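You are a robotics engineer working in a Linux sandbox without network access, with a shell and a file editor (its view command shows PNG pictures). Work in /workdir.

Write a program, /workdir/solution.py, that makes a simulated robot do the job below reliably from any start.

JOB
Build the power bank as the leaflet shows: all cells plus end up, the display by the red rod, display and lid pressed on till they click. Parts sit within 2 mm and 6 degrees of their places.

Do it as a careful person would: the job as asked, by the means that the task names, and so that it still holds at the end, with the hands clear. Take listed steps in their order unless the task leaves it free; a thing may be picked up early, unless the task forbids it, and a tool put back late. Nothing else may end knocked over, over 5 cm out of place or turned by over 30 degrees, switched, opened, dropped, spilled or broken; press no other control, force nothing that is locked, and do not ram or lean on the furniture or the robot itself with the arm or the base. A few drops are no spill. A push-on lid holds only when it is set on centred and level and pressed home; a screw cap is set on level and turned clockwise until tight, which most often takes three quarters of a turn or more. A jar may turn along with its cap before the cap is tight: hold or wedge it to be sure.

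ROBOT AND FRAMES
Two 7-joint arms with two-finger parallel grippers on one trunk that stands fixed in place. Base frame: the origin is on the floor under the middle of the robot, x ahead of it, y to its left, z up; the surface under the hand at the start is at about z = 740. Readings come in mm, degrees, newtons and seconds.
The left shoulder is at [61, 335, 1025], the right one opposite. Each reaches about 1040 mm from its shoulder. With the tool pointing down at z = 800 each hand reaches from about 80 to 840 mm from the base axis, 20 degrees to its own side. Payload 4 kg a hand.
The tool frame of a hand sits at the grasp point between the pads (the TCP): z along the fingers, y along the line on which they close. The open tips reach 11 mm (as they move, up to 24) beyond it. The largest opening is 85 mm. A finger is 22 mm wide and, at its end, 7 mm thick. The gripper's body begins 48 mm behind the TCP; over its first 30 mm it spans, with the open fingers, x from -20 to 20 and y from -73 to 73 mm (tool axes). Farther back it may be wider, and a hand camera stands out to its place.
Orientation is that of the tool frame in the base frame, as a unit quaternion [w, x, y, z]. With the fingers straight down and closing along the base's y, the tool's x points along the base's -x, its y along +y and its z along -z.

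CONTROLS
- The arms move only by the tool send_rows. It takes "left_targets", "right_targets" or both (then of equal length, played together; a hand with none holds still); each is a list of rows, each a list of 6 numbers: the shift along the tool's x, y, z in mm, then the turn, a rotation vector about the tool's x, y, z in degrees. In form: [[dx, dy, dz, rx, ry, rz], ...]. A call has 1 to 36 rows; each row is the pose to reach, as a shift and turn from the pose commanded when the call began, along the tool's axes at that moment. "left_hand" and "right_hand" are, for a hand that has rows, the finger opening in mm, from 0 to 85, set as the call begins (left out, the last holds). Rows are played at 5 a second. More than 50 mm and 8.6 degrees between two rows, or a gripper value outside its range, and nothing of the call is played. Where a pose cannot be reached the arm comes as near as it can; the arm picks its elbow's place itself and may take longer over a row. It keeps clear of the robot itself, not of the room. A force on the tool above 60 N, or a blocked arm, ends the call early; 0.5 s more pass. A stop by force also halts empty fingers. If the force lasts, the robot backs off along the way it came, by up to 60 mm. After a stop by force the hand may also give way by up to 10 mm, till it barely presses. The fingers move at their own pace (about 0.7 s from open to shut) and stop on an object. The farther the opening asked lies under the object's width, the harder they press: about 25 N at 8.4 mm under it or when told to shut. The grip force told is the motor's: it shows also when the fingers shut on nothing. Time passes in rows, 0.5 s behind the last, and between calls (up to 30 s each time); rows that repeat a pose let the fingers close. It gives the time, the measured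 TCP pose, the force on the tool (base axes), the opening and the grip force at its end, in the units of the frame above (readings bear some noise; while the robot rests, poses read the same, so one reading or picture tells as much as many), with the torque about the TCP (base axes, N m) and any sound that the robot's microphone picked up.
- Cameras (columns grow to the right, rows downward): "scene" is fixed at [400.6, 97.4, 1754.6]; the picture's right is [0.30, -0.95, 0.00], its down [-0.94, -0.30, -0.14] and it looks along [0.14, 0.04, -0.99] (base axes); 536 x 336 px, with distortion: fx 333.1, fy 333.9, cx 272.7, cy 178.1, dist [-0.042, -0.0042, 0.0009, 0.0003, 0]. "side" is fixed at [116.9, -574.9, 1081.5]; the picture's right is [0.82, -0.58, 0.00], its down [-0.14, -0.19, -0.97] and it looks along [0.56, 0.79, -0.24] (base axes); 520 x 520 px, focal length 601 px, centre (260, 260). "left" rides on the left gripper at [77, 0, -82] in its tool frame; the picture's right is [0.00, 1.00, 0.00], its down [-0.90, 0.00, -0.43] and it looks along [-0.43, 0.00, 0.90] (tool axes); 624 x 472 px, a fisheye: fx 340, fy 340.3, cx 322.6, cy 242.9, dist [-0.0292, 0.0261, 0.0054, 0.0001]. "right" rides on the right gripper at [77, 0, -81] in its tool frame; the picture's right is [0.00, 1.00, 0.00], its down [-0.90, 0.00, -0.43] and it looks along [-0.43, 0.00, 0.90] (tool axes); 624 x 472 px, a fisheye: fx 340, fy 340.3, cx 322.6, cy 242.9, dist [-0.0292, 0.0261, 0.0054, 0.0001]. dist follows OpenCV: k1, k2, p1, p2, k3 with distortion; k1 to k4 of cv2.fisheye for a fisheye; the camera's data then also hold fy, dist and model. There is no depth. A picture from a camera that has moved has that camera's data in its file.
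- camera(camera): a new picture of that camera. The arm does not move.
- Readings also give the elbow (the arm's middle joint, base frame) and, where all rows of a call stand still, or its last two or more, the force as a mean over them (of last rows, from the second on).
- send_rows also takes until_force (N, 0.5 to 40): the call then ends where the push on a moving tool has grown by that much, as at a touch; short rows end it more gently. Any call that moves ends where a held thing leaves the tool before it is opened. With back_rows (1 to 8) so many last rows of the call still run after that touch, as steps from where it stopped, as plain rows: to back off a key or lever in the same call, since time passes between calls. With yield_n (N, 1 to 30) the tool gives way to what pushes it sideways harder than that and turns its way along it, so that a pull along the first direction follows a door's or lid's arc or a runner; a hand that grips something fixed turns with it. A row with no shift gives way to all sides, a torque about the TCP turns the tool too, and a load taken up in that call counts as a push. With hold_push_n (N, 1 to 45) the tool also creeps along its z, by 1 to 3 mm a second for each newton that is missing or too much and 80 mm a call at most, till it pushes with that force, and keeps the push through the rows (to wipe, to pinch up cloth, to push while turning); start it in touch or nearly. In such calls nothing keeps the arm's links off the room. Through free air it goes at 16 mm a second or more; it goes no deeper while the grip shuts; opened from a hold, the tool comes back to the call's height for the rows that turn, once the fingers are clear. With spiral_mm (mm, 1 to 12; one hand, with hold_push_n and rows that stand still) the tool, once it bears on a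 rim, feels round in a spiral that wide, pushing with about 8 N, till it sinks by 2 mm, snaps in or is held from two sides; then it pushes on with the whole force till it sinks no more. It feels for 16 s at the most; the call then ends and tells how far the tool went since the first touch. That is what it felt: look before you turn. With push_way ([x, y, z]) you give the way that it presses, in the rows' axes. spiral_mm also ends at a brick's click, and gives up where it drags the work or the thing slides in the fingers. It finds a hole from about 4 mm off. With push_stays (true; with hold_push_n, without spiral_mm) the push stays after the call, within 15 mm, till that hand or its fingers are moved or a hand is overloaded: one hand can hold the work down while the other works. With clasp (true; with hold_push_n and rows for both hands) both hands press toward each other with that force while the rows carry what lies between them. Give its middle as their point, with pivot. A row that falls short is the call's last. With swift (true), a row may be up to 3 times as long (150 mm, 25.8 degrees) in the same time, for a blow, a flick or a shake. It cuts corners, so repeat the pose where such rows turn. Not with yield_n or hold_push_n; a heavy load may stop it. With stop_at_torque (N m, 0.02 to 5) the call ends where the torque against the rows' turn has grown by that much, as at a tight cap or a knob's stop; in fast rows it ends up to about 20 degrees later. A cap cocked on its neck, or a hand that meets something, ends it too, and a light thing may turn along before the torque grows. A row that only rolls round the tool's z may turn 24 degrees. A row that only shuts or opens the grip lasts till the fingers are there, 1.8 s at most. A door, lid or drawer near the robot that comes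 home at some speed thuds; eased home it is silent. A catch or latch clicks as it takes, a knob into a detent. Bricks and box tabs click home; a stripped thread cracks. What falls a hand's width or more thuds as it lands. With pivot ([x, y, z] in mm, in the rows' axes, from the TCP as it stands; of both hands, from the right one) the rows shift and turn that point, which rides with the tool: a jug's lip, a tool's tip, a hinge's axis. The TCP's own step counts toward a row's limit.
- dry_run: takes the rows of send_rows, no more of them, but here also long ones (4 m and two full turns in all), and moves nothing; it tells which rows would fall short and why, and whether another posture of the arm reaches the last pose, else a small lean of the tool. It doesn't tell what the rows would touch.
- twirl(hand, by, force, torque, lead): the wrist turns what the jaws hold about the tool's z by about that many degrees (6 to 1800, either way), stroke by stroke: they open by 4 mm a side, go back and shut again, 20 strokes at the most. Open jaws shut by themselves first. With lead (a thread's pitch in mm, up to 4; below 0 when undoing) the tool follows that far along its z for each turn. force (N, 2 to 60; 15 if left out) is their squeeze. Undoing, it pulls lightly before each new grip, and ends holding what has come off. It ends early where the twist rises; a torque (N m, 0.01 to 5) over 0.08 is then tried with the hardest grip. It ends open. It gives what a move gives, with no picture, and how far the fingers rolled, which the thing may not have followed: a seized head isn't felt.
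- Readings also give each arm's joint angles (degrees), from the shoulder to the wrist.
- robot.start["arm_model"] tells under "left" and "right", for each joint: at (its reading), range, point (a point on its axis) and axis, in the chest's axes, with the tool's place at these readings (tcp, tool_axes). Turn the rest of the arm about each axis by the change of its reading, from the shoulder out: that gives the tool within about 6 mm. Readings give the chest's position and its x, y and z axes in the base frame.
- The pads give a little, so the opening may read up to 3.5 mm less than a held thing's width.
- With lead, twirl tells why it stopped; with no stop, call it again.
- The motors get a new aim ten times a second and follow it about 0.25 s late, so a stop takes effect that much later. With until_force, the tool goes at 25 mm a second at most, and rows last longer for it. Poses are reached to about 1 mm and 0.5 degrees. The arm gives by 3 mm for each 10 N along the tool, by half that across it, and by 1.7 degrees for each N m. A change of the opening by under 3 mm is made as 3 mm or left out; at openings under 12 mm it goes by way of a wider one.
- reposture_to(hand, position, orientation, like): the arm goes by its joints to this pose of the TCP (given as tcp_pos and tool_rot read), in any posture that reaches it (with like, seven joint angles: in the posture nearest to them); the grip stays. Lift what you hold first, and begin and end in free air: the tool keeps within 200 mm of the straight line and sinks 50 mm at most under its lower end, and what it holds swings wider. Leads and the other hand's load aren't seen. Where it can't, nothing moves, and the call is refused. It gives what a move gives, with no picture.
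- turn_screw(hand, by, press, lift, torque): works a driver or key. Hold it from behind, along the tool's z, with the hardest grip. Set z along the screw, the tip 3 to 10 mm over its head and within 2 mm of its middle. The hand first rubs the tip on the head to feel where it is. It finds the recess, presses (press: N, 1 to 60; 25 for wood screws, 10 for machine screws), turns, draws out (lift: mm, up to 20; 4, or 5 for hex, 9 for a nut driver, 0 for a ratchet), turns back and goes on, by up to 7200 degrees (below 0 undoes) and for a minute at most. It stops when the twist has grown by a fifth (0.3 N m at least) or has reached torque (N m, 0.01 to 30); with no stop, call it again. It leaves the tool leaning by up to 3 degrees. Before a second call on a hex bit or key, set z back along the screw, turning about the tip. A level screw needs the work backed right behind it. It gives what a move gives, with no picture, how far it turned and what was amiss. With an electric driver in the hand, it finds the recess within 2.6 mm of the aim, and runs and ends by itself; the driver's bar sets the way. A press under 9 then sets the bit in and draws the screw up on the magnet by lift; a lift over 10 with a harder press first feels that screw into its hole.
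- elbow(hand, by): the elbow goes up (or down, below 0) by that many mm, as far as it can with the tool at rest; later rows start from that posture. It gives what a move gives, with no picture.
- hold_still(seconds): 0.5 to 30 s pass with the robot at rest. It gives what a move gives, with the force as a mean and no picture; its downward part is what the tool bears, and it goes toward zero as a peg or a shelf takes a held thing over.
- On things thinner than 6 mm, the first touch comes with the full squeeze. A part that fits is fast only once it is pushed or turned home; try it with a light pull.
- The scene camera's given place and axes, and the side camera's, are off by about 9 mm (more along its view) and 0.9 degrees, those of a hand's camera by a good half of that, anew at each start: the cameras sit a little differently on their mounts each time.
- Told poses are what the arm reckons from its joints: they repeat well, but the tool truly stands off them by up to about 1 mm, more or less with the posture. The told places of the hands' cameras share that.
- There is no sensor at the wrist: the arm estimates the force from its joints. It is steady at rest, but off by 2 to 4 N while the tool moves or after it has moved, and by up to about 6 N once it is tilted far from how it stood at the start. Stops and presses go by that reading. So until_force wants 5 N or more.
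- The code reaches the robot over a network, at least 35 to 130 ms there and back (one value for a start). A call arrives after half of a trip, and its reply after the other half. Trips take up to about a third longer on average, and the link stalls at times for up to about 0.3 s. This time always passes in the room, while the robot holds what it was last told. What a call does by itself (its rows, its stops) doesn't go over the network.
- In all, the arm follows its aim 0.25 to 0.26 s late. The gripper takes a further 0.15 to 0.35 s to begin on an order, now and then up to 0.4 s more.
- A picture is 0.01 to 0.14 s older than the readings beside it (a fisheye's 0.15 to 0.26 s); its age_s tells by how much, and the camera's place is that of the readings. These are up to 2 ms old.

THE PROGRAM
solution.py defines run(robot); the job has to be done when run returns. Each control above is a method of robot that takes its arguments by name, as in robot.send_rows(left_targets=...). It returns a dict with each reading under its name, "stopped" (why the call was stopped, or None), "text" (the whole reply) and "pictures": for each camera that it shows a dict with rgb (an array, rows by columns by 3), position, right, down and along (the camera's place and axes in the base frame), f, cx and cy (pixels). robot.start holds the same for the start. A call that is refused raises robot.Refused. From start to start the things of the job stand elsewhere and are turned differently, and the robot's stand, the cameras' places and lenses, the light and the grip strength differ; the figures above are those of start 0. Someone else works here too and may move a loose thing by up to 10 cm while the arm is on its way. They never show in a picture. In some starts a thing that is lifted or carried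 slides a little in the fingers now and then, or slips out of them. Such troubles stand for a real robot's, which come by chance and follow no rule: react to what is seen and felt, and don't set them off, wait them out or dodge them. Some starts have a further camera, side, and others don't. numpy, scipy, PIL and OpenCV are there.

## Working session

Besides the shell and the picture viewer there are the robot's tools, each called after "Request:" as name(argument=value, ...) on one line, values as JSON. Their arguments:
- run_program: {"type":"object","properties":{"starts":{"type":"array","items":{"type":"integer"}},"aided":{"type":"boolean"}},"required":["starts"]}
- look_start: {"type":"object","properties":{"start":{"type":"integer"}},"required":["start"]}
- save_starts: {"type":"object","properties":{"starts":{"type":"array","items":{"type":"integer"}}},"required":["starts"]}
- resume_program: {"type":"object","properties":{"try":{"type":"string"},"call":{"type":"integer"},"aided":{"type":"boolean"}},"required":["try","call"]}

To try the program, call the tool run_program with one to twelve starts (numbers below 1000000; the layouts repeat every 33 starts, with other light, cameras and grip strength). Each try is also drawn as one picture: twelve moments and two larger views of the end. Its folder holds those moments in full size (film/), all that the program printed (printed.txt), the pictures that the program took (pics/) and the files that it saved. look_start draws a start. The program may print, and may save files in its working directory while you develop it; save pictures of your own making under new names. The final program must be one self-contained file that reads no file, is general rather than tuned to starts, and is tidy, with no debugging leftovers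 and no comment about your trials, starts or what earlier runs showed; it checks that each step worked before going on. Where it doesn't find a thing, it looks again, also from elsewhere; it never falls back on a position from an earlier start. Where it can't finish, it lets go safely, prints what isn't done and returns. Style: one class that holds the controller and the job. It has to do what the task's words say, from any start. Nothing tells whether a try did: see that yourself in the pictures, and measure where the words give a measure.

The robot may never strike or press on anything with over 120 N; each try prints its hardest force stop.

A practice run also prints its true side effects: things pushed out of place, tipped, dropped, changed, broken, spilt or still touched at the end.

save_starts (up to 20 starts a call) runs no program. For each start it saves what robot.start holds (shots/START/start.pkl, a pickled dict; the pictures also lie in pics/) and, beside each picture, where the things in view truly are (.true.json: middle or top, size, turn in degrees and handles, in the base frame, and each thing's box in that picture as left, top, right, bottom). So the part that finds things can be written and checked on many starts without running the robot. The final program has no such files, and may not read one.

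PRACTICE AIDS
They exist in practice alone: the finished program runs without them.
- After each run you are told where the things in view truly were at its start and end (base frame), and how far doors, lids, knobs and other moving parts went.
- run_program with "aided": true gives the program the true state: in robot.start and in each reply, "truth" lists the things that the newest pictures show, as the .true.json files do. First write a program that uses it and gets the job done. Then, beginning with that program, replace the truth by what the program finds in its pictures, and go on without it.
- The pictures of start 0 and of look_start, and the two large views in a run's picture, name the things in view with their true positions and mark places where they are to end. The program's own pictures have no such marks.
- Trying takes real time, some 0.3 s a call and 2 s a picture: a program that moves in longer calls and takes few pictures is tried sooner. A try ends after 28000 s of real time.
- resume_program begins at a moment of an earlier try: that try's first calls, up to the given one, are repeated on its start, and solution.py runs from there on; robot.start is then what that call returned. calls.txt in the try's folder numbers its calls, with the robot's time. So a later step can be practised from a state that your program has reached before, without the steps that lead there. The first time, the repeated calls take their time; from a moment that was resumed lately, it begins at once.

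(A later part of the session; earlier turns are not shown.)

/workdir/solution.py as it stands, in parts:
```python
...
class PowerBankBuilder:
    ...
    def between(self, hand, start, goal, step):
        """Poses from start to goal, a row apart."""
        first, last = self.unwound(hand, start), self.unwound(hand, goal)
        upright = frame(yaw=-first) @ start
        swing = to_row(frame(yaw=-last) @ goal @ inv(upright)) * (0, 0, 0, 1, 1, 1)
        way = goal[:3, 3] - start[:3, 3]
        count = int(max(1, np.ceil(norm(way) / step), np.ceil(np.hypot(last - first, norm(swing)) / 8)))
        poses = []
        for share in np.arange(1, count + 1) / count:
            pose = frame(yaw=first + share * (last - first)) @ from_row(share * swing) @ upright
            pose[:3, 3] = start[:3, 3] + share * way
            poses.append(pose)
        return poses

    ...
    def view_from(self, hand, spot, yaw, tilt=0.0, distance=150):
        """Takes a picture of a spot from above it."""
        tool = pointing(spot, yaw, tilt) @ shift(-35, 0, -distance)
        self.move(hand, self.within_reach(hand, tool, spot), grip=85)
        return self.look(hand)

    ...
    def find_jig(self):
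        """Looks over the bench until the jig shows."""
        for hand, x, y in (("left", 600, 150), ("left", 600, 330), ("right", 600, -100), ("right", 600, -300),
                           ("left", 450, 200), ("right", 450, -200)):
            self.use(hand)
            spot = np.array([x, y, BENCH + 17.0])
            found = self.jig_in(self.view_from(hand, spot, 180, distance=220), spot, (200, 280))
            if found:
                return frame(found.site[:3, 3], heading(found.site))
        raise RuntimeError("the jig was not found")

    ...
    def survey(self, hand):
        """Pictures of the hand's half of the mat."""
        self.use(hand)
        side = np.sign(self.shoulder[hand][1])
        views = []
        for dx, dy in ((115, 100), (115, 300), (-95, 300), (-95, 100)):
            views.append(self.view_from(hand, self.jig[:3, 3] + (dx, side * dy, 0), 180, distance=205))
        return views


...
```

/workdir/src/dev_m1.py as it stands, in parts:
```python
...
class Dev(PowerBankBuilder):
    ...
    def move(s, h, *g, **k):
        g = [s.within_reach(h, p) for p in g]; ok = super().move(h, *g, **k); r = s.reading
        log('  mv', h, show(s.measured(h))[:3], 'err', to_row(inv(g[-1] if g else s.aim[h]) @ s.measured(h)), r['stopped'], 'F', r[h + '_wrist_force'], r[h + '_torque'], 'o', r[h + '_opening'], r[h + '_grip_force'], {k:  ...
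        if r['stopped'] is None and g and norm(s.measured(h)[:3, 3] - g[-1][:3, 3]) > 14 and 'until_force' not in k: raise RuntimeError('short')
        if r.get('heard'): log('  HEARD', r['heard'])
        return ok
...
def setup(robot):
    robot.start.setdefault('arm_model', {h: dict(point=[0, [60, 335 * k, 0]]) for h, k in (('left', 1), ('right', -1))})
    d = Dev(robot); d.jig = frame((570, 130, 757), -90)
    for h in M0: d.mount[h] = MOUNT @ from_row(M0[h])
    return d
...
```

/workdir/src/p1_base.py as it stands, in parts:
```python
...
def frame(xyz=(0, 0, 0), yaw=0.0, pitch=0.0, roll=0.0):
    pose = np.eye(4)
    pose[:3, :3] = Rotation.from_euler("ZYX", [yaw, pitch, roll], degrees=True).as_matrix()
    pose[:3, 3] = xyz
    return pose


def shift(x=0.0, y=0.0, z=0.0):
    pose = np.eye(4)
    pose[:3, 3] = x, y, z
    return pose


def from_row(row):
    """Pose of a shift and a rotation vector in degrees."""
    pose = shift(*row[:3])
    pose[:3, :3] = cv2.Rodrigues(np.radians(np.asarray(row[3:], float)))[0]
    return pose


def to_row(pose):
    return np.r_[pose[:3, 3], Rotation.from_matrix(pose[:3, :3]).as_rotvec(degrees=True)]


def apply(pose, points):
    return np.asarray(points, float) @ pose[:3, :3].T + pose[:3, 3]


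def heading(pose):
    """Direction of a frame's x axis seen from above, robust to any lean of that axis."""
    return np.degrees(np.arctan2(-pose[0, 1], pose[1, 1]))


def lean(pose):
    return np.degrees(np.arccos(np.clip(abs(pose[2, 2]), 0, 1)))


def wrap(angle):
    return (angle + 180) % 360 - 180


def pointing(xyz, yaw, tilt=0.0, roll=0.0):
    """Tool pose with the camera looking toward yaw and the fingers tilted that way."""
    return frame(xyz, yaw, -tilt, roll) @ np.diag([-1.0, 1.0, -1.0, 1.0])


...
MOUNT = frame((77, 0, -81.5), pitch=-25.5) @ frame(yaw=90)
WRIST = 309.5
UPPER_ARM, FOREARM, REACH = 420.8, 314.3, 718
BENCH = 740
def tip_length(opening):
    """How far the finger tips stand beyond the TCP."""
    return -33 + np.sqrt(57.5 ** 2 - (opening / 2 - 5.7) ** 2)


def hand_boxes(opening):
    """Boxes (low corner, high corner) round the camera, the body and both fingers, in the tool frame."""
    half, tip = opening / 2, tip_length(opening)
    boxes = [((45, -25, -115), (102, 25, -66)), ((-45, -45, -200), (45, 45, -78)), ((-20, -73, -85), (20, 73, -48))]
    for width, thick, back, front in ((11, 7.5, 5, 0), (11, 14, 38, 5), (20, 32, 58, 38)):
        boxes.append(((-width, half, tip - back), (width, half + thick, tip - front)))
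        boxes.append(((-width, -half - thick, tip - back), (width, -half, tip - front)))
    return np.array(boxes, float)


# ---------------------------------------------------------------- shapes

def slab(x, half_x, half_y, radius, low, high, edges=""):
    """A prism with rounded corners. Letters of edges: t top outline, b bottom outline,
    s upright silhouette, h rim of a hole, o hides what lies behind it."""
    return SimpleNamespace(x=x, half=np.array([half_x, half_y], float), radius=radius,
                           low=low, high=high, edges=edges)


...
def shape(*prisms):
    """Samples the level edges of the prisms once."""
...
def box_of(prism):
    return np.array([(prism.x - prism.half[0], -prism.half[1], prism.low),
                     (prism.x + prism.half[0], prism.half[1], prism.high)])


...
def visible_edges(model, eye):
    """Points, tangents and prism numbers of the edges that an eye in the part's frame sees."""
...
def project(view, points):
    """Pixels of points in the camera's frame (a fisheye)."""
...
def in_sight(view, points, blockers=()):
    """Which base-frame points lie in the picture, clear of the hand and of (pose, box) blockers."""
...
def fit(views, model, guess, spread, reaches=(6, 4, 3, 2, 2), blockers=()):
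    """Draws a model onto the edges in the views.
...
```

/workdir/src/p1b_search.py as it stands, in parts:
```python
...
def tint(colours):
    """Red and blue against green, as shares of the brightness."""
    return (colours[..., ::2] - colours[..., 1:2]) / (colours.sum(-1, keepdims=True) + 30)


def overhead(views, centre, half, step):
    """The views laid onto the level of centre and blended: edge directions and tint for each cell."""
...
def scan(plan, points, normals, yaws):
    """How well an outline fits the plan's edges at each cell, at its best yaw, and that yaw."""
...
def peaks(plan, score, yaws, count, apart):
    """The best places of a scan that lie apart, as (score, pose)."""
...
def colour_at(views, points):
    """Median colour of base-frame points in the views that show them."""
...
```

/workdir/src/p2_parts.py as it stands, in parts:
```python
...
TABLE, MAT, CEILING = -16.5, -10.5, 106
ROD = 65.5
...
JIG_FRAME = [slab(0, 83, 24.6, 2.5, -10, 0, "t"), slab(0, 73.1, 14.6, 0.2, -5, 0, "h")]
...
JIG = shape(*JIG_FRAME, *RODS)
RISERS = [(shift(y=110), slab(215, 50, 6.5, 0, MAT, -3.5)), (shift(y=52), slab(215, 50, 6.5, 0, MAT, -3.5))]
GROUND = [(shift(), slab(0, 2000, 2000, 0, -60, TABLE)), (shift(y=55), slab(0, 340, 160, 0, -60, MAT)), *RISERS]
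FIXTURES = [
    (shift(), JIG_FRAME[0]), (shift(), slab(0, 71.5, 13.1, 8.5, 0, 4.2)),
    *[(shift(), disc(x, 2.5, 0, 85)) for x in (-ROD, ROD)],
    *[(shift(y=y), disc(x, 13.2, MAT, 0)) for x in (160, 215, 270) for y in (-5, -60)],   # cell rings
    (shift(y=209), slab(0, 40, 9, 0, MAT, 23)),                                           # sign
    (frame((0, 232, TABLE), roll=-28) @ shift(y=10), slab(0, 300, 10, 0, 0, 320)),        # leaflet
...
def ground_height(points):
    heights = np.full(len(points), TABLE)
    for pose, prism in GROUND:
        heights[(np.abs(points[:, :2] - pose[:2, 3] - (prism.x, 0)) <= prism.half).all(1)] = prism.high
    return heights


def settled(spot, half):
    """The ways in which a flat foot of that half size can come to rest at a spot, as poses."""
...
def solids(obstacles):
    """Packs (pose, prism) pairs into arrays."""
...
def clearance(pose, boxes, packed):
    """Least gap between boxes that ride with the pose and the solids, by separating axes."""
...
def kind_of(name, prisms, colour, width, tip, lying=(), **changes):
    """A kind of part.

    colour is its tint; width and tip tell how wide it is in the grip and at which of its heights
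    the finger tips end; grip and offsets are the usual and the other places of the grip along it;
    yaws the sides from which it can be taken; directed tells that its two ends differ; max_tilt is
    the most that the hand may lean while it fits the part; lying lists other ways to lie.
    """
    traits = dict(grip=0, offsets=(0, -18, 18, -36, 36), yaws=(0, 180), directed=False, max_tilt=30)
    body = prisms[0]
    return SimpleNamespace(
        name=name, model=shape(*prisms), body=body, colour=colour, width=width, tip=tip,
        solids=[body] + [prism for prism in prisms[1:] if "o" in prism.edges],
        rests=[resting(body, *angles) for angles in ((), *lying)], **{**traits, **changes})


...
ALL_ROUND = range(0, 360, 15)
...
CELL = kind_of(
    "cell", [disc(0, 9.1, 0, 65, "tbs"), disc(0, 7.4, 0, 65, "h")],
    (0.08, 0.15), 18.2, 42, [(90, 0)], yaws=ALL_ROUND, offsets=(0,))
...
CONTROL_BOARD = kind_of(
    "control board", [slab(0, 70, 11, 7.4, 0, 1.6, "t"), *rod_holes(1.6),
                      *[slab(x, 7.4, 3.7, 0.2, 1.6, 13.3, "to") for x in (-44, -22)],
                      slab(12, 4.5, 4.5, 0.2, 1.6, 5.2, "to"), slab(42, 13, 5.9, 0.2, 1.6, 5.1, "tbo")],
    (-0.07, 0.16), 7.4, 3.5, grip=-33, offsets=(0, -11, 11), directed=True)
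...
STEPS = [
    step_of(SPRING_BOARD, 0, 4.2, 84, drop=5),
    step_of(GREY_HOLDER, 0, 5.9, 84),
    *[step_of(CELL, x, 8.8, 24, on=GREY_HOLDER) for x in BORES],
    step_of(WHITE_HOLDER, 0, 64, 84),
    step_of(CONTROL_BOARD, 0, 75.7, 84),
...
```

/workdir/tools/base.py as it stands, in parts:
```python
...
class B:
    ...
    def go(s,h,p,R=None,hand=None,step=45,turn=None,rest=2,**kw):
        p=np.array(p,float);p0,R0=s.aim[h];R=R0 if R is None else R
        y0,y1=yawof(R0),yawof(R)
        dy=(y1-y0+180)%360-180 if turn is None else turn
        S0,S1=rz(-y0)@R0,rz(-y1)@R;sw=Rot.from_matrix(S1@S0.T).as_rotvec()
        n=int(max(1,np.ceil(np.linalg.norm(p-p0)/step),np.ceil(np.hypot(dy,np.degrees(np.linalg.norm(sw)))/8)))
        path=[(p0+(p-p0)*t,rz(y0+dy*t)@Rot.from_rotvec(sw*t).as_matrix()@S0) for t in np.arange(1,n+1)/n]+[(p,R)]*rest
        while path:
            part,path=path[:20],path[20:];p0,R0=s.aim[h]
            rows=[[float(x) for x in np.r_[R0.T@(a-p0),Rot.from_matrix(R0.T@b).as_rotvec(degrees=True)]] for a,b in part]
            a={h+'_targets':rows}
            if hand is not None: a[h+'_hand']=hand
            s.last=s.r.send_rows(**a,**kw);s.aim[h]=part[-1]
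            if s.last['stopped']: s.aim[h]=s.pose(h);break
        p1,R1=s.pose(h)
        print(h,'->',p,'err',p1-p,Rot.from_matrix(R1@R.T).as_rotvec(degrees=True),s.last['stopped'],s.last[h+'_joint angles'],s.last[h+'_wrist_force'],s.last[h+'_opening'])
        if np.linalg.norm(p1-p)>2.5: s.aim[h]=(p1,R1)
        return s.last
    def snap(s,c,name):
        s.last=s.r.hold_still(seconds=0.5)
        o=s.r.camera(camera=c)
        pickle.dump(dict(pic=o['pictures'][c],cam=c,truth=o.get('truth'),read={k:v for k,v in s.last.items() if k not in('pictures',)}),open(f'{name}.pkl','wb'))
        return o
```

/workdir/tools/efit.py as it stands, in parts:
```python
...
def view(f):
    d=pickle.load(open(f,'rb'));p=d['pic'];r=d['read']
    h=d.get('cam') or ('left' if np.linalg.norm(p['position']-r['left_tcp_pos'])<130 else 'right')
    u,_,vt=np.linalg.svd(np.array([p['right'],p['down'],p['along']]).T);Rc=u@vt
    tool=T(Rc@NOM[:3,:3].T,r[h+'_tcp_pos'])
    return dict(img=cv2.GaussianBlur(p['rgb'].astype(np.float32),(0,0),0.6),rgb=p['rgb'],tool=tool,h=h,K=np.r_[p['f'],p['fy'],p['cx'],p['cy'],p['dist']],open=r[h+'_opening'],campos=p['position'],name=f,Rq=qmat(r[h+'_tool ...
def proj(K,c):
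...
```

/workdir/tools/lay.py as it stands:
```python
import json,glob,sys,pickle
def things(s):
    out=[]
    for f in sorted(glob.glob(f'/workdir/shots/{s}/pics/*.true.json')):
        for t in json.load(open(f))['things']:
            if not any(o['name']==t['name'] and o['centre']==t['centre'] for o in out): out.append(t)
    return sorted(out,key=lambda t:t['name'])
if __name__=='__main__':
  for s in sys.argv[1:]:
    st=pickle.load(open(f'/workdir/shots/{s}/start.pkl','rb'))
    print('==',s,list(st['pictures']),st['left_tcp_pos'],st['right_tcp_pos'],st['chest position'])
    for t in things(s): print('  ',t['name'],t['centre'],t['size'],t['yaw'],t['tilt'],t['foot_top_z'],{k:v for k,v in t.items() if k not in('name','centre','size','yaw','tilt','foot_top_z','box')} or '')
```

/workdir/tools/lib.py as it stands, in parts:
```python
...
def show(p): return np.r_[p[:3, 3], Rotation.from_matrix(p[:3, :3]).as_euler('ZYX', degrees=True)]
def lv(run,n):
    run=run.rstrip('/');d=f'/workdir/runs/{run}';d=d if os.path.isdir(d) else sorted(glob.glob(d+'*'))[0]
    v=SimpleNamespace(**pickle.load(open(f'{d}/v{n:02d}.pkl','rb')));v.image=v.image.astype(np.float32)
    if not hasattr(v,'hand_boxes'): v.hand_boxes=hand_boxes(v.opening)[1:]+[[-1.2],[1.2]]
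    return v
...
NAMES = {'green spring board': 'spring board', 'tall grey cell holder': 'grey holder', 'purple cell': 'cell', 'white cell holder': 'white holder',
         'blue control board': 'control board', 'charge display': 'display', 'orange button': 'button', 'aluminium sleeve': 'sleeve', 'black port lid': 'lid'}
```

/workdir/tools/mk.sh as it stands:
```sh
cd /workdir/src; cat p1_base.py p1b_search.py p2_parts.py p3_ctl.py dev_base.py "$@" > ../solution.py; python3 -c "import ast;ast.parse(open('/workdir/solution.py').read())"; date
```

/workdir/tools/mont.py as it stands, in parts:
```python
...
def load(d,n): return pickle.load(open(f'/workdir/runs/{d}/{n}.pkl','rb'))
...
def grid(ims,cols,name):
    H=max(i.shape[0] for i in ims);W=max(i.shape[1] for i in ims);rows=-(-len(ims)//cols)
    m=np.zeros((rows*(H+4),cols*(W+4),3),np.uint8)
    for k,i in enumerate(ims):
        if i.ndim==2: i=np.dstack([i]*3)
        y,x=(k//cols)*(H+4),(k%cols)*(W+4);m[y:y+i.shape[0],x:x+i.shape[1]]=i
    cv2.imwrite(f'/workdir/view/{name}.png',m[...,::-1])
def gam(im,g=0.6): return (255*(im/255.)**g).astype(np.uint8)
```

```bash
cd /workdir/src; cat > p2b_find.py <<'E'


# ---------------------------------------------------------------- recognising parts

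def nearest_views(views, point, count=3):
    showing = [view for view in views if in_sight(view, point[None])[0]]
    return sorted(showing, key=lambda view: norm(view.camera[:3, 3] - point))[:count]


def off_colour(views, kind, pose):
    """How far the tint at a pose is from that of the kind."""
    inside = itertools.product(*[np.linspace(low, high, count + 2)[1:-1]
                                 for low, high, count in zip(*box_of(kind.body), (15, 5, 3))])
    return norm(tint(colour_at(views, apply(pose, list(inside)))) - kind.colour)


def examine(views, kind, rest, spot):
    """The part that rests about at a spot, fitted both ways round where its ends differ."""
    axes = np.abs(rest.pose[:3, :3].T)
    spread = np.r_[axes @ (3, 3, 0.4), axes @ (0.5, 0.3, 3)]
    best = None
    for turn in (0, 180) if kind.directed or not rest.upright else (0,):
        for ground in settled(spot @ frame(yaw=turn), rest.foot):
            slack = np.r_[1, 1, 3, 8, 5, 1] if lean(ground) > 0.5 else 1
            found = fit(views, kind.model, ground @ rest.pose, spread * slack, (6, 4, 3, 3, 2, 2))
            if best is None or found.score > best.score:
                best = found
    return SimpleNamespace(kind=kind, rest=rest, pose=best.pose, score=best.score,
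                           spot=best.pose @ inv(rest.pose), stain=off_colour(views, kind, best.pose))


def search(views, kind, rest, centre, half):
    """Places in a region at which the views may show a part, each with its merit."""
    points, tangents, _ = visible_edges(kind.model, apply(inv(rest.pose), (0, 0, 1e4)))
    points, tangents = apply(rest.pose, points), tangents @ rest.pose[:3, :3].T
    level = np.median(points[:, 2])
    keep = (np.abs(points[:, 2] - level) < 4) & (np.abs(tangents[:, 2]) < 0.5)
    length = np.ptp(points[:, 0])
    yaws = [0] if kind.yaws is ALL_ROUND and rest.upright else range(0, 180, int(550 / max(length, 50)))
    found = []
    for floor in (MAT, MAT + 7 if length > 100 and level < 5 else TABLE):
        plan = overhead(views, (*centre, floor - 1 + level), half, 1.5)
        score, best_yaw = scan(plan, points[keep, :2], tangents[keep][:, [1, 0]] * (1, -1), yaws)
        if norm(kind.colour) > 0.15 and (kind is not CELL or not rest.upright):
            score -= 2 * np.clip(norm(cv2.blur(plan.maps[..., 2:], (5, 5)) - kind.colour, axis=2) - 0.1, 0, 0.1)
        for strength, spot in peaks(plan, score, best_yaw, 14 if kind is CELL else 4, 12 + length / 5):
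            near = nearest_views(views, spot[:3, 3])
            if strength > 0.15 and near and (np.abs(spot[:2, 3]) > JIG_FRAME[0].half).any():
                part = examine(near, kind, rest, spot)
                part.merit = part.score + strength - 3 * max(0, part.stain - 0.07)
                found += [part] if part.score > 0.4 and part.stain < 0.14 else []
    return found


def bodies(part):
    return [(part.pose, prism) for prism in part.kind.solids]


def overlap(first, second):
    """Whether two findings claim the same room."""
    core = box_of(first.kind.body) + [[1], [-1]] * np.array([3, 3, -3])
    return clearance(first.pose, core[None], solids(bodies(second))) < -2
E
cat > p3_ctl.py <<'E'


class PowerBankBuilder:
    """The controller and the job. Once the jig is found, all poses count from it."""

    def __init__(self, robot):
        self.robot = robot
        self.reading = robot.start
        self.hand = "right"
        self.arms = {}
        for hand in ("left", "right"):
            shoulder = np.add(robot.start["arm_model"][hand]["point"][1], robot.start["chest position"])
            self.arms[hand] = SimpleNamespace(
                shoulder=shoulder, origin=np.eye(4), mount=MOUNT, aim=self.told(hand), doubt=np.ones(6),
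                park=pointing((330, 1.25 * shoulder[1], BENCH + 260), 180))
        self.loose = []
        self.built = []
        self.load = None
        self.clicked = False

    # ------------------------------------------------------------ the arms

    @property
    def arm(self):
        return self.arms[self.hand]

    @property
    def tool(self):
        return inv(self.arm.origin) @ self.told(self.hand)

    @property
    def opening(self):
        return self.reading[self.hand + "_opening"]

    def told(self, hand):
        w, x, y, z = self.reading[hand + "_tool_rot"]
        pose = shift(*self.reading[hand + "_tcp_pos"])
        pose[:3, :3] = Rotation.from_quat([x, y, z, w]).as_matrix()
        return pose

    def rebase(self, hand, origin):
        """Lets the hand's poses count from a new origin."""
        arm, back = self.arms[hand], inv(origin)
        arm.origin, arm.shoulder = arm.origin @ origin, apply(back, arm.shoulder)
        arm.aim, arm.park = back @ arm.aim, back @ arm.park

    def bearing(self, hand, point):
        dx, dy, _ = point - self.arms[hand].shoulder
        return np.degrees(np.arctan2(dy, dx))

    def twist(self, hand, tool):
        """The tool's heading against the arm's; the wrist cannot turn through zero."""
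        return (heading(tool) - self.bearing(hand, apply(tool, (0, 0, -WRIST)))) % 360

    def reaches(self, hand, tool):
        """Whether the arm can take the pose, with its elbow up and its wrist well within range."""
        wrist = apply(tool, (0, 0, -WRIST)) - self.arms[hand].shoulder
        span = norm(wrist)
        if not (330 < span < REACH and 35 < self.twist(hand, tool) < 325):
            return False
        rise = np.arcsin(wrist[2] / span) - np.arccos(
            (span ** 2 + FOREARM ** 2 - UPPER_ARM ** 2) / (2 * span * FOREARM))
        forearm = np.r_[np.cos(rise) * wrist[:2] / norm(wrist[:2]), np.sin(rise)]
        return 15 < np.degrees(np.arccos(forearm @ tool[:3, 2])) < 104

    def within_reach(self, tool, pivot):
        """The pose, leant about the pivot no more than the arm's length asks."""
        axis = np.cross(tool[:3, 2], pivot - self.arm.shoulder)
        nudge = shift(*pivot) @ from_row(np.r_[0, 0, 0, 0.5 * axis / norm(axis)]) @ shift(*-pivot)
        for _ in range(90):
            if norm(apply(tool, (0, 0, -WRIST)) - self.arm.shoulder) < REACH + 3:
                break
            tool = nudge @ tool
        return tool

    def between(self, start, goal, step):
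        """Poses from start to goal, a row apart."""
        first = heading(start)
        turn = self.twist(self.hand, goal) - self.twist(self.hand, start)
        turn += wrap(heading(goal) - first - turn)
        upright = frame(yaw=-first) @ start
        swing = to_row(frame(yaw=-first - turn) @ goal @ inv(upright)) * (0, 0, 0, 1, 1, 1)
        way = goal[:3, 3] - start[:3, 3]
        count = int(max(1, np.ceil(norm(way) / step), np.ceil(np.hypot(turn, norm(swing)) / 8)))
        poses = []
        for share in np.arange(1, count + 1) / count:
            pose = frame(yaw=first + share * turn) @ from_row(share * swing) @ upright
            pose[:3, 3] = start[:3, 3] + share * way
            poses.append(pose)
        return poses

    def play(self, path, **options):
        """Sends one call of rows; tells whether the arm was stopped on the way."""
        arm = self.arm
        options[self.hand + "_targets"] = [to_row(inv(arm.aim) @ pose).tolist() for pose in path]
        self.reading = self.robot.send_rows(**options)
        self.clicked |= "snap" in str(self.reading.get("heard"))
        stopped = self.reading["stopped"]
        error = to_row(inv(path[-1]) @ self.tool)
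        short = not stopped and "until_force" not in options and max(norm(error[:3]) / 6, norm(error[3:]) / 3) > 1
        travel = norm(path[-1][:3, 3] - arm.aim[:3, 3])
        if stopped or short:
            arm.aim, arm.doubt = self.tool, np.ones(6)
        elif travel > 2 and "until_force" not in options:
            # Rows count from the pose last commanded, which shows only through noisy readings.
            doubt = arm.doubt + np.repeat([(travel / 300) ** 2, 0.01], 3)
            arm.doubt = doubt / (doubt + 1)
            arm.aim = path[-1] @ from_row(arm.doubt * error)
        else:
            arm.aim = path[-1]
        if self.load and (self.opening < self.load.kind.width - 4 or "left the tool" in str(stopped)):
            name, self.load = self.load.kind.name, None
            raise RuntimeError(f"the {name} slipped out of the fingers")
        if short:
            raise RuntimeError(f"the {self.hand} arm fell short")
        return bool(stopped)

    def move(self, *goals, step=45, rest=1, grip=None):
        """Takes the tool through free air by way of the goals."""
        corners, path = [self.arm.aim, *goals], [self.arm.aim]
        for start, goal in zip(corners, goals):
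            for pose in self.between(start, goal, step):
                path += self.between(path[-1], self.within_reach(pose, pose[:3, 3]), step + 1)
        path = path[1:] + path[-1:] * rest
        options = {} if grip is None else {self.hand + "_hand": float(grip)}
        for first in range(0, len(path), 24):
            if self.play(path[first:first + 24], **options):
                raise RuntimeError(f"the {self.hand} arm was stopped on its way")

    def feel(self, goal, force, step):
        """Goes toward the goal until the force grows; tells whether it did."""
        step = max(step, norm(goal[:3, 3] - self.arm.aim[:3, 3]) / 35)
        return self.play(self.between(self.arm.aim, goal, step), until_force=force)

    def raised(self, tool, height):
        """The pose, raised until the hand and its load are above a height."""
        corners = [apply(tool, list(itertools.product(*box.T))) for box in hand_boxes(self.opening)]
        if self.load:
            corners.append(apply(tool @ self.load.pose, list(itertools.product(*box_of(self.load.kind.body).T))))
        return shift(z=max(0, height - np.vstack(corners)[:, 2].min())) @ tool

    def travel(self, goal, grip=None):
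        """Up, across above everything on the bench, and down to the goal."""
        self.move(self.raised(self.arm.aim, CEILING), self.raised(goal, CEILING), goal, grip=grip)

    def use(self, hand):
        """Parks the other hand."""
        if hand != self.hand:
            self.travel(self.arm.park)
            self.hand = hand

    # ------------------------------------------------------------ seeing

    def look(self):
        self.reading = self.robot.hold_still(seconds=0.5)
        picture = self.robot.camera(camera=self.hand)["pictures"][self.hand]
        left, _, right = np.linalg.svd(np.array([picture["right"], picture["down"], picture["along"]]).T)
        tool = self.told(self.hand)
        tool[:3, :3] = left @ right @ MOUNT[:3, :3].T
        tool = inv(self.arm.origin) @ tool
        return SimpleNamespace(
            tool=tool, camera=tool @ self.arm.mount, hand_boxes=hand_boxes(self.opening)[1:] + [[-1.2], [1.2]],
            lens=[picture["f"], picture["fy"], picture["cx"], picture["cy"], *picture["dist"]],
            image=cv2.GaussianBlur(picture["rgb"].astype(np.float32), (0, 0), 0.6))

    def view_from(self, spot, twist=180, tilt=0, distance=150):
        """Takes a picture of a spot from above it."""
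        spot = np.asarray(spot, float)
        tool = pointing(spot, self.bearing(self.hand, spot) + twist, tilt) @ shift(-35, 0, -distance)
        self.travel(self.raised(self.within_reach(tool, spot), CEILING), grip=85)
        return self.look()

    def jig_in(self, view, near, half):
        """The jig's pose as one view shows it, or None."""
        plan = overhead([view], near, half, 2)
        top = shape(*JIG_FRAME)
        for _, pose in peaks(plan, *scan(plan, top.points[:, :2], top.normals, range(0, 180, 3)), 3, 30):
            found = fit([view], top, pose, (8, 8, 15, 1.5, 1.5, 3), (6, 4, 3, 2, 2))
            found = fit([view], JIG, found.pose, (3, 3, 5, 1.5, 1.5, 1), (4, 3, 2, 2))
            reds = [tint(colour_at([view], apply(found.pose, [(x, 0, z) for z in range(10, 70, 3)])))[0]
                    for x in (ROD, -ROD)]
            if found.score > 0.6 and abs(reds[0] - reds[1]) > 0.06:
                return found.pose @ frame(yaw=0 if reds[0] > reds[1] else 180)
        return None

    def find_jig(self):
        """Looks over the bench until the jig shows, and counts from there."""
        for hand in self.arms:
            self.rebase(hand, shift(z=BENCH - TABLE))
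        for hand, x, y in (("left", 600, 150), ("left", 600, 330), ("left", 450, 200),
                           ("right", 600, 0), ("right", 600, -300), ("right", 450, -200)):
            self.use(hand)
            jig = self.jig_in(self.view_from((x, y, 0), distance=220), (x, y, 0), (200, 280))
            if jig is not None:
                for name in self.arms:
                    self.rebase(name, frame((*jig[:2, 3], 0), heading(jig)))
                return
        raise RuntimeError("the jig was not found")

    def calibrate(self, views):
        """Finds how the camera sits on its mount from the jig and the fingers in the views."""
        sightings = [(view, self.jig_in(view, (0, 0, 0), (115, 55))) for view in views]
        sightings = [(view.tool, inv(view.camera) @ jig) for view, jig in sightings if jig is not None]
        if len(sightings) < 4:
            raise RuntimeError(f"the {self.hand} camera saw too little of the jig")
        tip = tip_length(self.opening)
        pads = shape(*[slab(side * (self.opening / 2 + 3.5), 3.5, 11, 0.2, -37.5, 0, "tbs") for side in (-1, 1)])
        pads_pose, pads_seen = frame((0, 0, tip), 90), []

        def misfit(unknown):
            mount, back = MOUNT @ from_row(unknown[:6]), inv(frame(unknown[6:9], unknown[9]))
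            return np.concatenate(
                [unknown / (6, 6, 6, 0.6, 0.6, 0.6, 50, 50, 1, 5)]
                + [to_row(back @ tool @ mount @ jig) / (0.5, 0.5, 0.7, 0.8, 0.4, 0.1) for tool, jig in sightings]
                + [(apply(mount, tips) - pads_pose[:3, 3]) / 0.1 for tips in pads_seen])

        unknown = least_squares(misfit, np.zeros(10), loss="soft_l1").x
        unknown = least_squares(misfit, unknown, loss="cauchy", f_scale=2).x
        mount = MOUNT @ from_row(unknown[:6])
        bare = [SimpleNamespace(**{**vars(view), "camera": mount, "hand_boxes": []}) for view in views]
        found = fit(bare, pads, pads_pose, (3, 3, 3, 0.01, 0.01, 0.01), (8, 5, 3, 2, 2))
        if found.score > 0.35:
            pads_seen.append(apply(inv(mount), found.pose[:3, 3]))
            unknown = least_squares(misfit, unknown, loss="soft_l1", f_scale=2).x
            unknown = least_squares(misfit, unknown, loss="cauchy", f_scale=2).x
        self.arm.mount, jig = MOUNT @ from_row(unknown[:6]), frame(unknown[6:9], unknown[9])
        self.rebase(self.hand, jig)
        for view in views:
            view.tool = inv(jig) @ view.tool
            view.camera = view.tool @ self.arm.mount

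    def survey(self, hand, twist=180):
        """Pictures of the hand's half of the mat."""
        self.use(hand)
        side = 1 if hand == "right" else -1
        return [self.view_from((side * x, y, 0), twist, distance=205)
                for x, y in ((100, 115), (300, 115), (300, -95), (100, -95))]

    def first_look(self):
        """Calibrates both cameras and finds the parts."""
        self.find_jig()
        views = []
        for hand in self.arms:
            self.use(hand)
            own = [self.view_from((0, 0, 0), twist, tilt)
                   for twist, tilt in ((180, -15), (100, -15), (100, 15), (260, 15), (260, -15))]
            own += self.survey(hand)
            self.calibrate(own)
            views += own
        self.take_stock(views)

    def missing(self, kind):
        """How many parts of a kind are neither built in nor known to lie on the bench."""
        return sum(step.kind is kind for step in STEPS[len(self.built):]) - sum(
            part.kind is kind for part in self.loose)

    def take_stock(self, views, centre=(0, 20), half=(440, 260)):
        """Searches a region of the views for the parts that are missing."""
        kinds = {step.kind.name: step.kind for step in STEPS}.values()
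        for upright in (True, False):
            findings = [part for kind in kinds if self.missing(kind) for rest in kind.rests
                        if rest.upright == upright for part in search(views, kind, rest, centre, half)]
            for part in sorted(findings, key=lambda part: -part.merit):
                if self.missing(part.kind) and not any(overlap(part, other) for other in self.loose):
                    self.loose.append(part)
E
cat > p4_job.py <<'E'

    # ------------------------------------------------------------ planning

    def obstacles(self, without=None):
        parts = [part for part in self.loose + self.built if part is not without]
        return [body for part in parts for body in bodies(part)] + FIXTURES

    def room(self, tool, opening, things, ground):
        """The hand's gap to the things, or less than nothing if it meets the ground."""
        boxes = hand_boxes(opening)
        return clearance(tool, boxes, things) if clearance(tool, boxes, ground) > 0.3 else -1

    def ways(self, kind, max_tilt):
        """The ways to hold a kind of part, best first."""
        ways = []
        for hand, yaw, offset, tilt, roll in itertools.product(
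                self.arms, kind.yaws, kind.offsets, (0, -15, 15, -30, 30, -45, 45), (0, -7, 7, -14, 14)):
            if abs(tilt) <= max_tilt:
                cost = (tilt / 15) ** 2 + max(tilt, 0) / 10 + abs(offset) / 9 + abs(roll) + 0.5 * (hand != self.hand)
                ways.append(SimpleNamespace(hand=hand, yaw=yaw, offset=offset, tilt=tilt, roll=roll, cost=cost))
        return sorted(ways, key=lambda way: way.cost)

    def plan(self, part, goals, max_tilt, lift=0, drop=0):
        """The best way to take a part to one of the goal poses, or None.

        lift is how far above its goal the part must already be held upright; drop how far above
        it the fingers let go.
        """
        kind, best = part.kind, None
        things, ground = solids(self.obstacles(part)), solids(GROUND)
        placings = {}
        for way in self.ways(kind, max_tilt):
            if best and way.cost >= best.cost:
                break
            facing = way.yaw if kind.directed else 0
            twin = frame(yaw=way.yaw - facing)
            tips = frame((kind.grip, 0, kind.tip), facing) @ shift(way.offset, 0, 11 * abs(np.sin(np.radians(way.tilt))))
            reach = pointing((0, 0, 0), 0, way.tilt) @ shift(z=-tip_length(kind.width))
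            hold = tips @ reach
            key = way.hand, facing, way.offset, way.tilt
            if key not in placings:
                placings[key] = next(
                    (goal for goal in (pose @ frame(yaw=turn) for pose in goals
                                       for turn in ((0,) if kind.directed else (0, 180)))
                     if all(self.reaches(way.hand, shift(z=z) @ goal @ hold) for z in (0, lift))
                     and self.room(shift(z=drop) @ goal @ hold, kind.width + 9, things, ground) > 0.3), None)
            if placings[key] is None:
                continue
            for opening in (kind.width + 14, kind.width + 8):
                rise = (opening / 2 + 7) * abs(np.sin(np.radians(way.roll)))
                approach = twin @ tips @ frame((0, 0, rise), roll=way.roll) @ reach
                pick = part.pose @ approach
                if rise > kind.slack or lean(pick) > 50 or pick[2, 2] > 0 or not all(
                        self.reaches(way.hand, shift(z=z) @ pick) for z in (0, 15)):
                    continue
                gap = min(self.room(pick, width, things, ground) for width in (opening, kind.width))
                cost = way.cost + max(0, 8 - gap) ** 2 / 6 + (opening < kind.width + 10)
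                if gap > 1 and (best is None or cost < best.cost):
                    best = SimpleNamespace(part=part, hand=way.hand, approach=approach, opening=opening,
                                           held=inv(hold), goal=placings[key], cost=cost, way=way, gap=gap)
        return best

    def plan_direct(self, part, step):
        return self.plan(part, [step.pose], part.kind.max_tilt, max(step.entry + 10, 80) - step.pose[2, 3], step.drop)

    def free_spots(self, part):
        """Poses in which a part can be set down on the mat, well clear of everything."""
        things = solids(self.obstacles(part) + RISERS)
        spots = [frame((x, y, MAT), yaw) for y in (-68, 68, 105, 140, 30, -30) for x in (0, -90, 90, -180, -260)
                 for yaw in (0, 180, 45, 225, -45, 135, 90, 270)]
        return [spot for spot in spots if clearance(spot, box_of(part.kind.body)[None], things) > 22
                and (ground_height(apply(spot, box_of(part.kind.body))) == MAT).all()]

    def plan_detour(self, part, step):
        """A way to set a part down where it can be taken anew for its step, or None."""
        others = [other for other in self.loose if other is not part]
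        plans = []
        for spot in self.free_spots(part):
            plan = self.plan(part, [spot], 45)
            if plan:
                moved = SimpleNamespace(kind=part.kind, pose=plan.goal)
                self.loose, before = others + [moved], self.loose
                onward = self.plan_direct(moved, step)
                self.loose = before
                if onward:
                    plan.cost += onward.cost + 8
                    plans.append(plan)
            if len(plans) == 4:
                break
        return min(plans, key=lambda plan: plan.cost, default=None)
E
python3 - <<'E'
s=open('/workdir/src/p2_parts.py').read()
s=s.replace("directed=False, max_tilt=30)","directed=False, max_tilt=30, slack=3)")
open('/workdir/src/p2_parts.py','w').write(s)
E
cd ../tools; cat > pl.py <<'E'
from lib import *
KIND={s.kind.name:s.kind for s in STEPS}
def world(s):
    st=pickle.load(open(f'/workdir/shots/{s}/start.pkl','rb'))
    B=PowerBankBuilder(SimpleNamespace(start=st));T=things(s)
    c=[t for t in T if t['name']=='black end cap'][0]['centre'];J=frame((*c[:2],756.5),-90)
    for h in B.arms: B.rebase(h,J)
    for t in T:
        if t['name'] in NAMES:
            k=KIND[NAMES[t['name']]];rest=k.rests[1 if t['tilt']>60 else 0];h=(13.3 if k is CONTROL_BOARD else k.body.high)
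            G=[g for g in settled(inv(J)@frame(t['centre'],t['yaw']),rest.foot)]
            g=min(G,key=lambda g:abs(lean(g)-(t['tilt'] if rest.upright else 0))+abs(apply(J@g@rest.pose,(0,0,h/2))[2]-t['centre'][2]))
            B.loose.append(SimpleNamespace(kind=k,rest=rest,pose=g@rest.pose,spot=g,t=t))
            if rest.upright and abs(lean(g)-t['tilt'])>2.5: print('  settle',s,k.name,t['tilt'],[round(lean(g),1) for g in G])
    return B
def d(p): w=p.way;return f"{w.hand[0]}"+(f"t{w.tilt}" if w.tilt else '')+(f"o{w.offset}" if w.offset else '')+(f"r{w.roll}" if w.roll else '')+(f"g{p.gap:.0f}" if p.gap<4 else '')
if __name__=='__main__':
  for s in map(int,sys.argv[1:]):
    B=world(s);out=[];t0=time.time()
    for step in STEPS:
        P=[p for p in B.loose if p.kind is step.kind]
        if not P: out.append('?');B.built.append(step);continue
        plans=[q for q in (B.plan_direct(p,step) for p in P) if q];pre=''
        if not plans or min(q.cost for q in plans)>9:
            pl=[q for q in (B.plan_detour(p,step) for p in P) if q]
            if pl and min(q.cost for q in pl)<min([q.cost for q in plans]+[99]): plans=pl;pre='*'
        if plans: q=min(plans,key=lambda q:q.cost);out.append(pre+d(q));p=q.part;B.hand=q.hand
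        else: out.append('NONE:'+step.kind.name);p=P[0]
        B.loose=[o for o in B.loose if o is not p];B.built.append(step)
    print(s,' '.join(out[:2]),'|',' '.join(out[2:8]),'|',' '.join(out[8:]),f'{time.time()-t0:.0f}s',flush=True)
E
time python3 pl.py $(seq 0 32)
```

```text
0 r l | l l l l l l | l l rr-7 l l l 0s
1 r *lt-45o36g2 | l l l l l NONE:cell | l l ro8r7 l l l 18s
2 r l | l l l l l *lt-45 | l l r r NONE:sleeve l 7s
3 r lo-36 | l l l l l l | l l r r l l 0s
4 l lt-15r7 | l l l l l *lt-45 | l l rt-15 l l l 2s
5 rt-15o18 NONE:grey holder | l l l l l lt-15 | l lt-15o11 rt-15r7 l l l 2s
6 r l | l l l l l l | l l r lt-15 l l 0s
7 rt-15 l | l l l l l lt-15 | l lo-11 *rt-15 rt-15 l l 1s
8 r l | l l l l l r | l rt-30o11g3 r ro-6 NONE:sleeve l 7s
9 rt-15o18 l | l l l l l l | lt-15o18 lt-15 rt-15r7 l l l 0s
10 r lt-15 | l l l l l l | l lt-30o11r-7g2 rr7 r l l 2s
11 r l | l l l l l l | lt-15 lt-15 r rt-15 l l 0s
12 rt-15o18 lt-15o18 | l l l l l l | l NONE:control board rt-15r7 l NONE:sleeve l 10s
13 r lo-36 | l l l r r r | l NONE:control board rt-15 r lt-15 l 4s
14 r l | l l l l l r | l lt-30 r rt-15 l l 0s
  settle 15 cell 0 [np.float64(18.9)]
15 r l | l l l l r r | lo18 l rt-15 r lt-15 l 0s
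16 r l | l l l l l r | l l r r l l 0s
17 ro-36 lo18 | l l l l l r | l l rr7 r l l 0s
18 l l | l l l l l l | l NONE:control board lt-15r-7 l lt-15 l 3s
19 r l | l l l l l l | l l *rt-15 l l l 1s
20 r l | l l l l l l | l l r r l l 0s
21 r l | l l l l l l | l l r l l l 0s
22 r lt-15 | l l l lt-15 r r | l lt-30 rr7 ro6 lt-15 l 0s
23 r lr-7 | l l l l r r | l l ro8 lt-15 l l 1s
24 rt-15 lt-15o18r7g2 | l l l l lt-15 lt-15 | l lt-15 *rt-15 lt-15 l l 1s
25 r l | l l l l l l | l rt-30o11 rr7 r l l 0s
26 rt-15o18 l | l l l l l l | l rt-30o-11r7 *rt-15 l NONE:sleeve l 8s
27 rt-15 l | l l l l l l | l l rt-15 l l l 0s
28 rt-15o18 l | l l l l l l | l lt-30 *rt-15o-8 rt-15 l l 1s
29 rt-15o18 l | l l l l l *lt-45 | l rt-30o11 rt-15r-7 lt-15 lt-15 l 3s
30 r lo36g2 | l l l l l l | lt-15 rt-15r-7 r l l l 1s
31 rt-15o18 l | l l l l l l | lo18 l rt-15r7 l NONE:sleeve l 6s
32 l l | l l l l l *lt-45 | lt-15o18 l rt-15 NONE:button l l 65s
real	2m26.857s
user	2m26.648s
sys	0m0.152s
```

```bash
cd /workdir/tools; cat > t.py <<'E'
from pl import *
for s,name in ((2,'sleeve'),(12,'sleeve'),(26,'sleeve'),(31,'sleeve'),(12,'control board'),(13,'control board'),(18,'control board'),(5,'grey holder'),(1,'grey holder'),(24,'grey holder'),(30,'grey holder'),(10,'control board'),(1,'cell'),(0,'display'),(9,'display'),(10,'display'),(22,'display'),(28,'display'),(7,'display')):
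    B=world(s);k=KIND[name];p=[p for p in B.loose if p.kind is k and (k is not CELL or not p.rest.upright)][0]
    box=box_of(k.body)[None]
    near=sorted([(round(clearance(p.pose,box,solids([b])),0),o.kind.name,) for o in B.loose if o is not p for b in bodies(o)[:1]]+[(round(clearance(p.pose,box,solids([f])),0),f'fix{i}') for i,f in enumerate(FIXTURES)])[:3]
    print(s,name,show(p.pose).round(0),[(h[0],int(norm(p.pose[:2,3]-a.shoulder[:2])),int(wrap(heading(p.pose)-B.bearing(h,p.pose[:3,3])))) for h,a in B.arms.items()],[(float(a),b) for a,b in near])
E
python3 t.py
```

```text
2 sleeve [-230.  199.  -10.    6.    0.    0.] [('l', 710, -86), ('r', 993, -128)] [(12.0, 'fix11'), (70.0, 'fix12'), (82.0, 'control board')]
12 sleeve [-157.  156.  -10. -176.    0.    0.] [('l', 718, 93), ('r', 983, 50)] [(47.0, 'fix10'), (53.0, 'grey holder'), (56.0, 'fix11')]
26 sleeve [-306.  163.  -10.    5.    0.    0.] [('l', 738, -96), ('r', 1095, -133)] [(-9.0, 'fix12'), (48.0, 'fix11'), (69.0, 'grey holder')]
31 sleeve [-272.  159.  -10. -164.    0.    0.] [('l', 731, 96), ('r', 1066, 58)] [(24.0, 'fix12'), (39.0, 'fix11'), (57.0, 'grey holder')]
12 control board [ 30.  68. -10.  -5.   0.   0.] [('l', 657, -78), ('r', 795, -132)] [(9.0, 'button'), (28.0, 'fix0'), (41.0, 'fix1')]
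13 control board [141. 191. -10.  -2.   0.   0.] [('l', 850, -64), ('r', 802, -111)] [(28.0, 'fix11'), (31.0, 'fix10'), (51.0, 'display')]
18 control board [298. 220. -11. -57.  -4.  -3.] [('l', 834, -118), ('r', 777, -167)] [(-14.0, 'fix11'), (19.0, 'display'), (57.0, 'spring board')]
5 grey holder [-215.   70.  -10.    0.    0.    0.] [('l', 633, -95), ('r', 965, -139)] [(13.0, 'sleeve'), (43.0, 'white holder'), (61.0, 'fix0')]
1 grey holder [-179.   84.  -10.   11.    0.    0.] [('l', 594, -76), ('r', 877, -126)] [(23.0, 'sleeve'), (37.0, 'white holder'), (65.0, 'fix0')]
24 grey holder [-171.   83.  -10.  171.    0.    0.] [('l', 643, 84), ('r', 905, 36)] [(20.0, 'sleeve'), (36.0, 'fix0'), (45.0, 'white holder')]
30 grey holder [-230.  184.  -10.   -1.    0.    0.] [('l', 692, -93), ('r', 984, -135)] [(31.0, 'sleeve'), (35.0, 'fix11'), (69.0, 'fix12')]
10 control board [ 31.  63. -10. 163.   0.   0.] [('l', 620, 95), ('r', 720, 35)] [(11.0, 'fix0'), (27.0, 'fix1'), (37.0, 'fix3')]
1 cell [374. -70.  -7.  91.  90.   0.] [('l', 727, 53), ('r', 450, -10)] [(80.0, 'fix8'), (81.0, 'fix9'), (84.0, 'cell')]
0 display [ 243.  190.  -10. -161.    0.    0.] [('l', 830, 141), ('r', 735, 91)] [(30.0, 'fix11'), (57.0, 'spring board'), (108.0, 'control board')]
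9 display [245. 163. -10.   0.   0.   0.] [('l', 826, -61), ('r', 773, -110)] [(34.0, 'spring board'), (61.0, 'fix11'), (109.0, 'control board')]
10 display [261. 185. -10. 134.   0.   0.] [('l', 837, 77), ('r', 726, 27)] [(31.0, 'fix11'), (48.0, 'spring board'), (149.0, 'button')]
22 display [245. 163. -10.   0.   0.   0.] [('l', 879, -55), ('r', 746, -103)] [(34.0, 'spring board'), (61.0, 'fix11'), (114.0, 'button')]
28 display [285. 170. -10. 101.   0.   0.] [('l', 853, 42), ('r', 766, -6)] [(22.0, 'button'), (33.0, 'spring board'), (39.0, 'control board')]
7 display [274. 193. -10.  95.   0.   0.] [('l', 893, 37), ('r', 779, -9)] [(23.0, 'fix11'), (56.0, 'spring board'), (136.0, 'button')]<sys>:0: UserWarning: Gimbal lock detected. Setting third angle to zero since it is not possible to uniquely determine all angles.
```

```bash
cd /workdir/tools; cat > t.py <<'E'
from lib import *
import json
from PIL import Image
ims=[]
for s in (18,13,8,2,0,33,66,7):
    st=pickle.load(open(f'/workdir/shots/{s}/start.pkl','rb'));p=st['pictures']['scene']
    c=[t for t in things(s) if t['name']=='black end cap'][0]['centre'];J=frame((*c[:2],756.5),-90)
    x,y=np.meshgrid(np.arange(-400,400,1.7),np.arange(420,50,-1.7));z=-16.5+np.maximum(y-245,0)/np.tan(np.radians(30))
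    G=apply(J,np.dstack([x,y,z]))-p['position'];C=np.stack([G@p['right'],G@p['down'],G@p['along']],-1)
    uv,_=cv2.projectPoints(C.reshape(-1,3),np.zeros(3),np.zeros(3),np.array([[p['f'],0,p['cx']],[0,p['fy'],p['cy']],[0,0,1]]),np.array(p['dist']))
    im=cv2.remap(gam(p['rgb'],.7),uv.reshape(*x.shape,2).astype(np.float32),None,cv2.INTER_CUBIC)
    for k in (-300,-200,200,300): im[::3,int((k+400)/1.7)]=(255,0,0)
    im[int((420-232)/1.7),::3]=(255,0,0);cv2.putText(im,str(s),(2,14),0,.5,(255,255,0));ims.append(im)
grid(ims,3,'a')
E
python3 t.py
```

```text
(no output)
```

View /workdir/view/a.png

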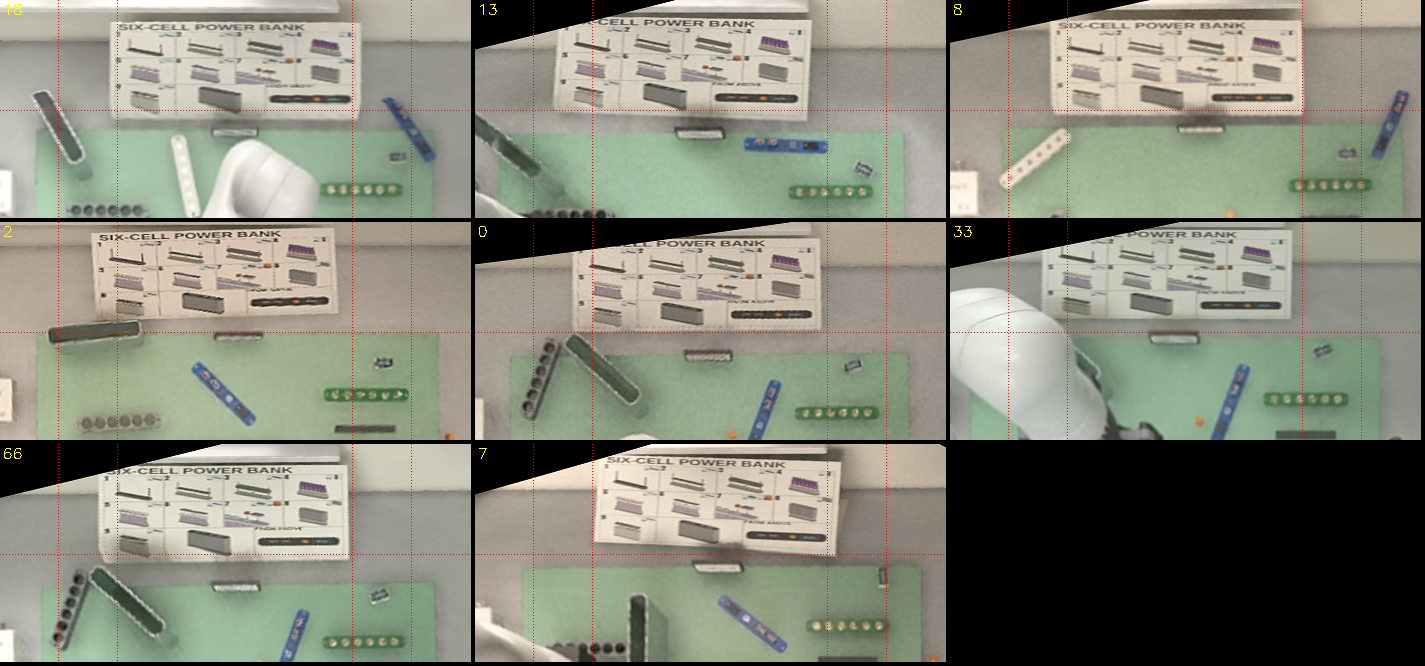

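```bash
cd /workdir/src; python3 - <<'E'
s=open('p1_base.py').read()
a=s.index("def hand_boxes");b=s.index("# ---------------------------------------------------------------- shapes")
s=s[:a]+'''def hand_boxes(opening):
    """Boxes (low corner, high corner) round the camera, the body and both fingers, in the tool frame."""
    half, tip = opening / 2, tip_length(opening)
    knuckle = 63 + 0.25 * half
    boxes = [((45, -25, -115), (102, 25, -66)), ((-45, -45, -200), (45, 45, -78)),
             ((-20, -knuckle, -100), (20, knuckle, tip - 80)), ((-20, -40, -80), (20, 40, -48))]
    for width, outer, back, front in ((11, half + 7.5, 16, 0), (11, half + 14, 38, 16), (20, half + 33, 55, 38),
                                      (20, (half + 35 + knuckle) / 2, 68, 55), (20, knuckle - 4, 80, 68)):
        boxes.append(((-width, half, tip - back), (width, outer, tip - front)))
        boxes.append(((-width, -outer, tip - back), (width, -half, tip - front)))
    return np.array(boxes, float)


'''+s[b:]
open('p1_base.py','w').write(s)
E
cd ../tools; cat > t.py <<'E'
from lib import *
ims=[]
def draw(v,im,box,col,s):
    lo,hi=box
    for a in range(3):
        for p in itertools.product((0,1),repeat=2):
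            P=np.zeros((12,3));o=[k for k in range(3) if k!=a]
            P[:,a]=np.linspace(lo[a],hi[a],12)
            for k,q in zip(o,p): P[:,k]=box[q][k]
            if a!=0 and p[0]==0: continue
            u=project(v,apply(inv(v.camera)@v.tool,P))*s
            cv2.polylines(im,[np.rint(u).astype(np.int32)],False,col,1)
for r,n in(('013',5),('013',6),('013',19),('013',1)):
    v=lv(r,n);im=cv2.resize(gam(np.clip(v.image,0,255),.45),None,fx=1.4,fy=1.4,interpolation=cv2.INTER_CUBIC)
    for b in hand_boxes(v.opening)[4::2]: draw(v,im,b,(255,0,0),1.4)
    ims.append(im[300:])
grid(ims,2,'a')
E
python3 t.py
```

```text
(no output)
```

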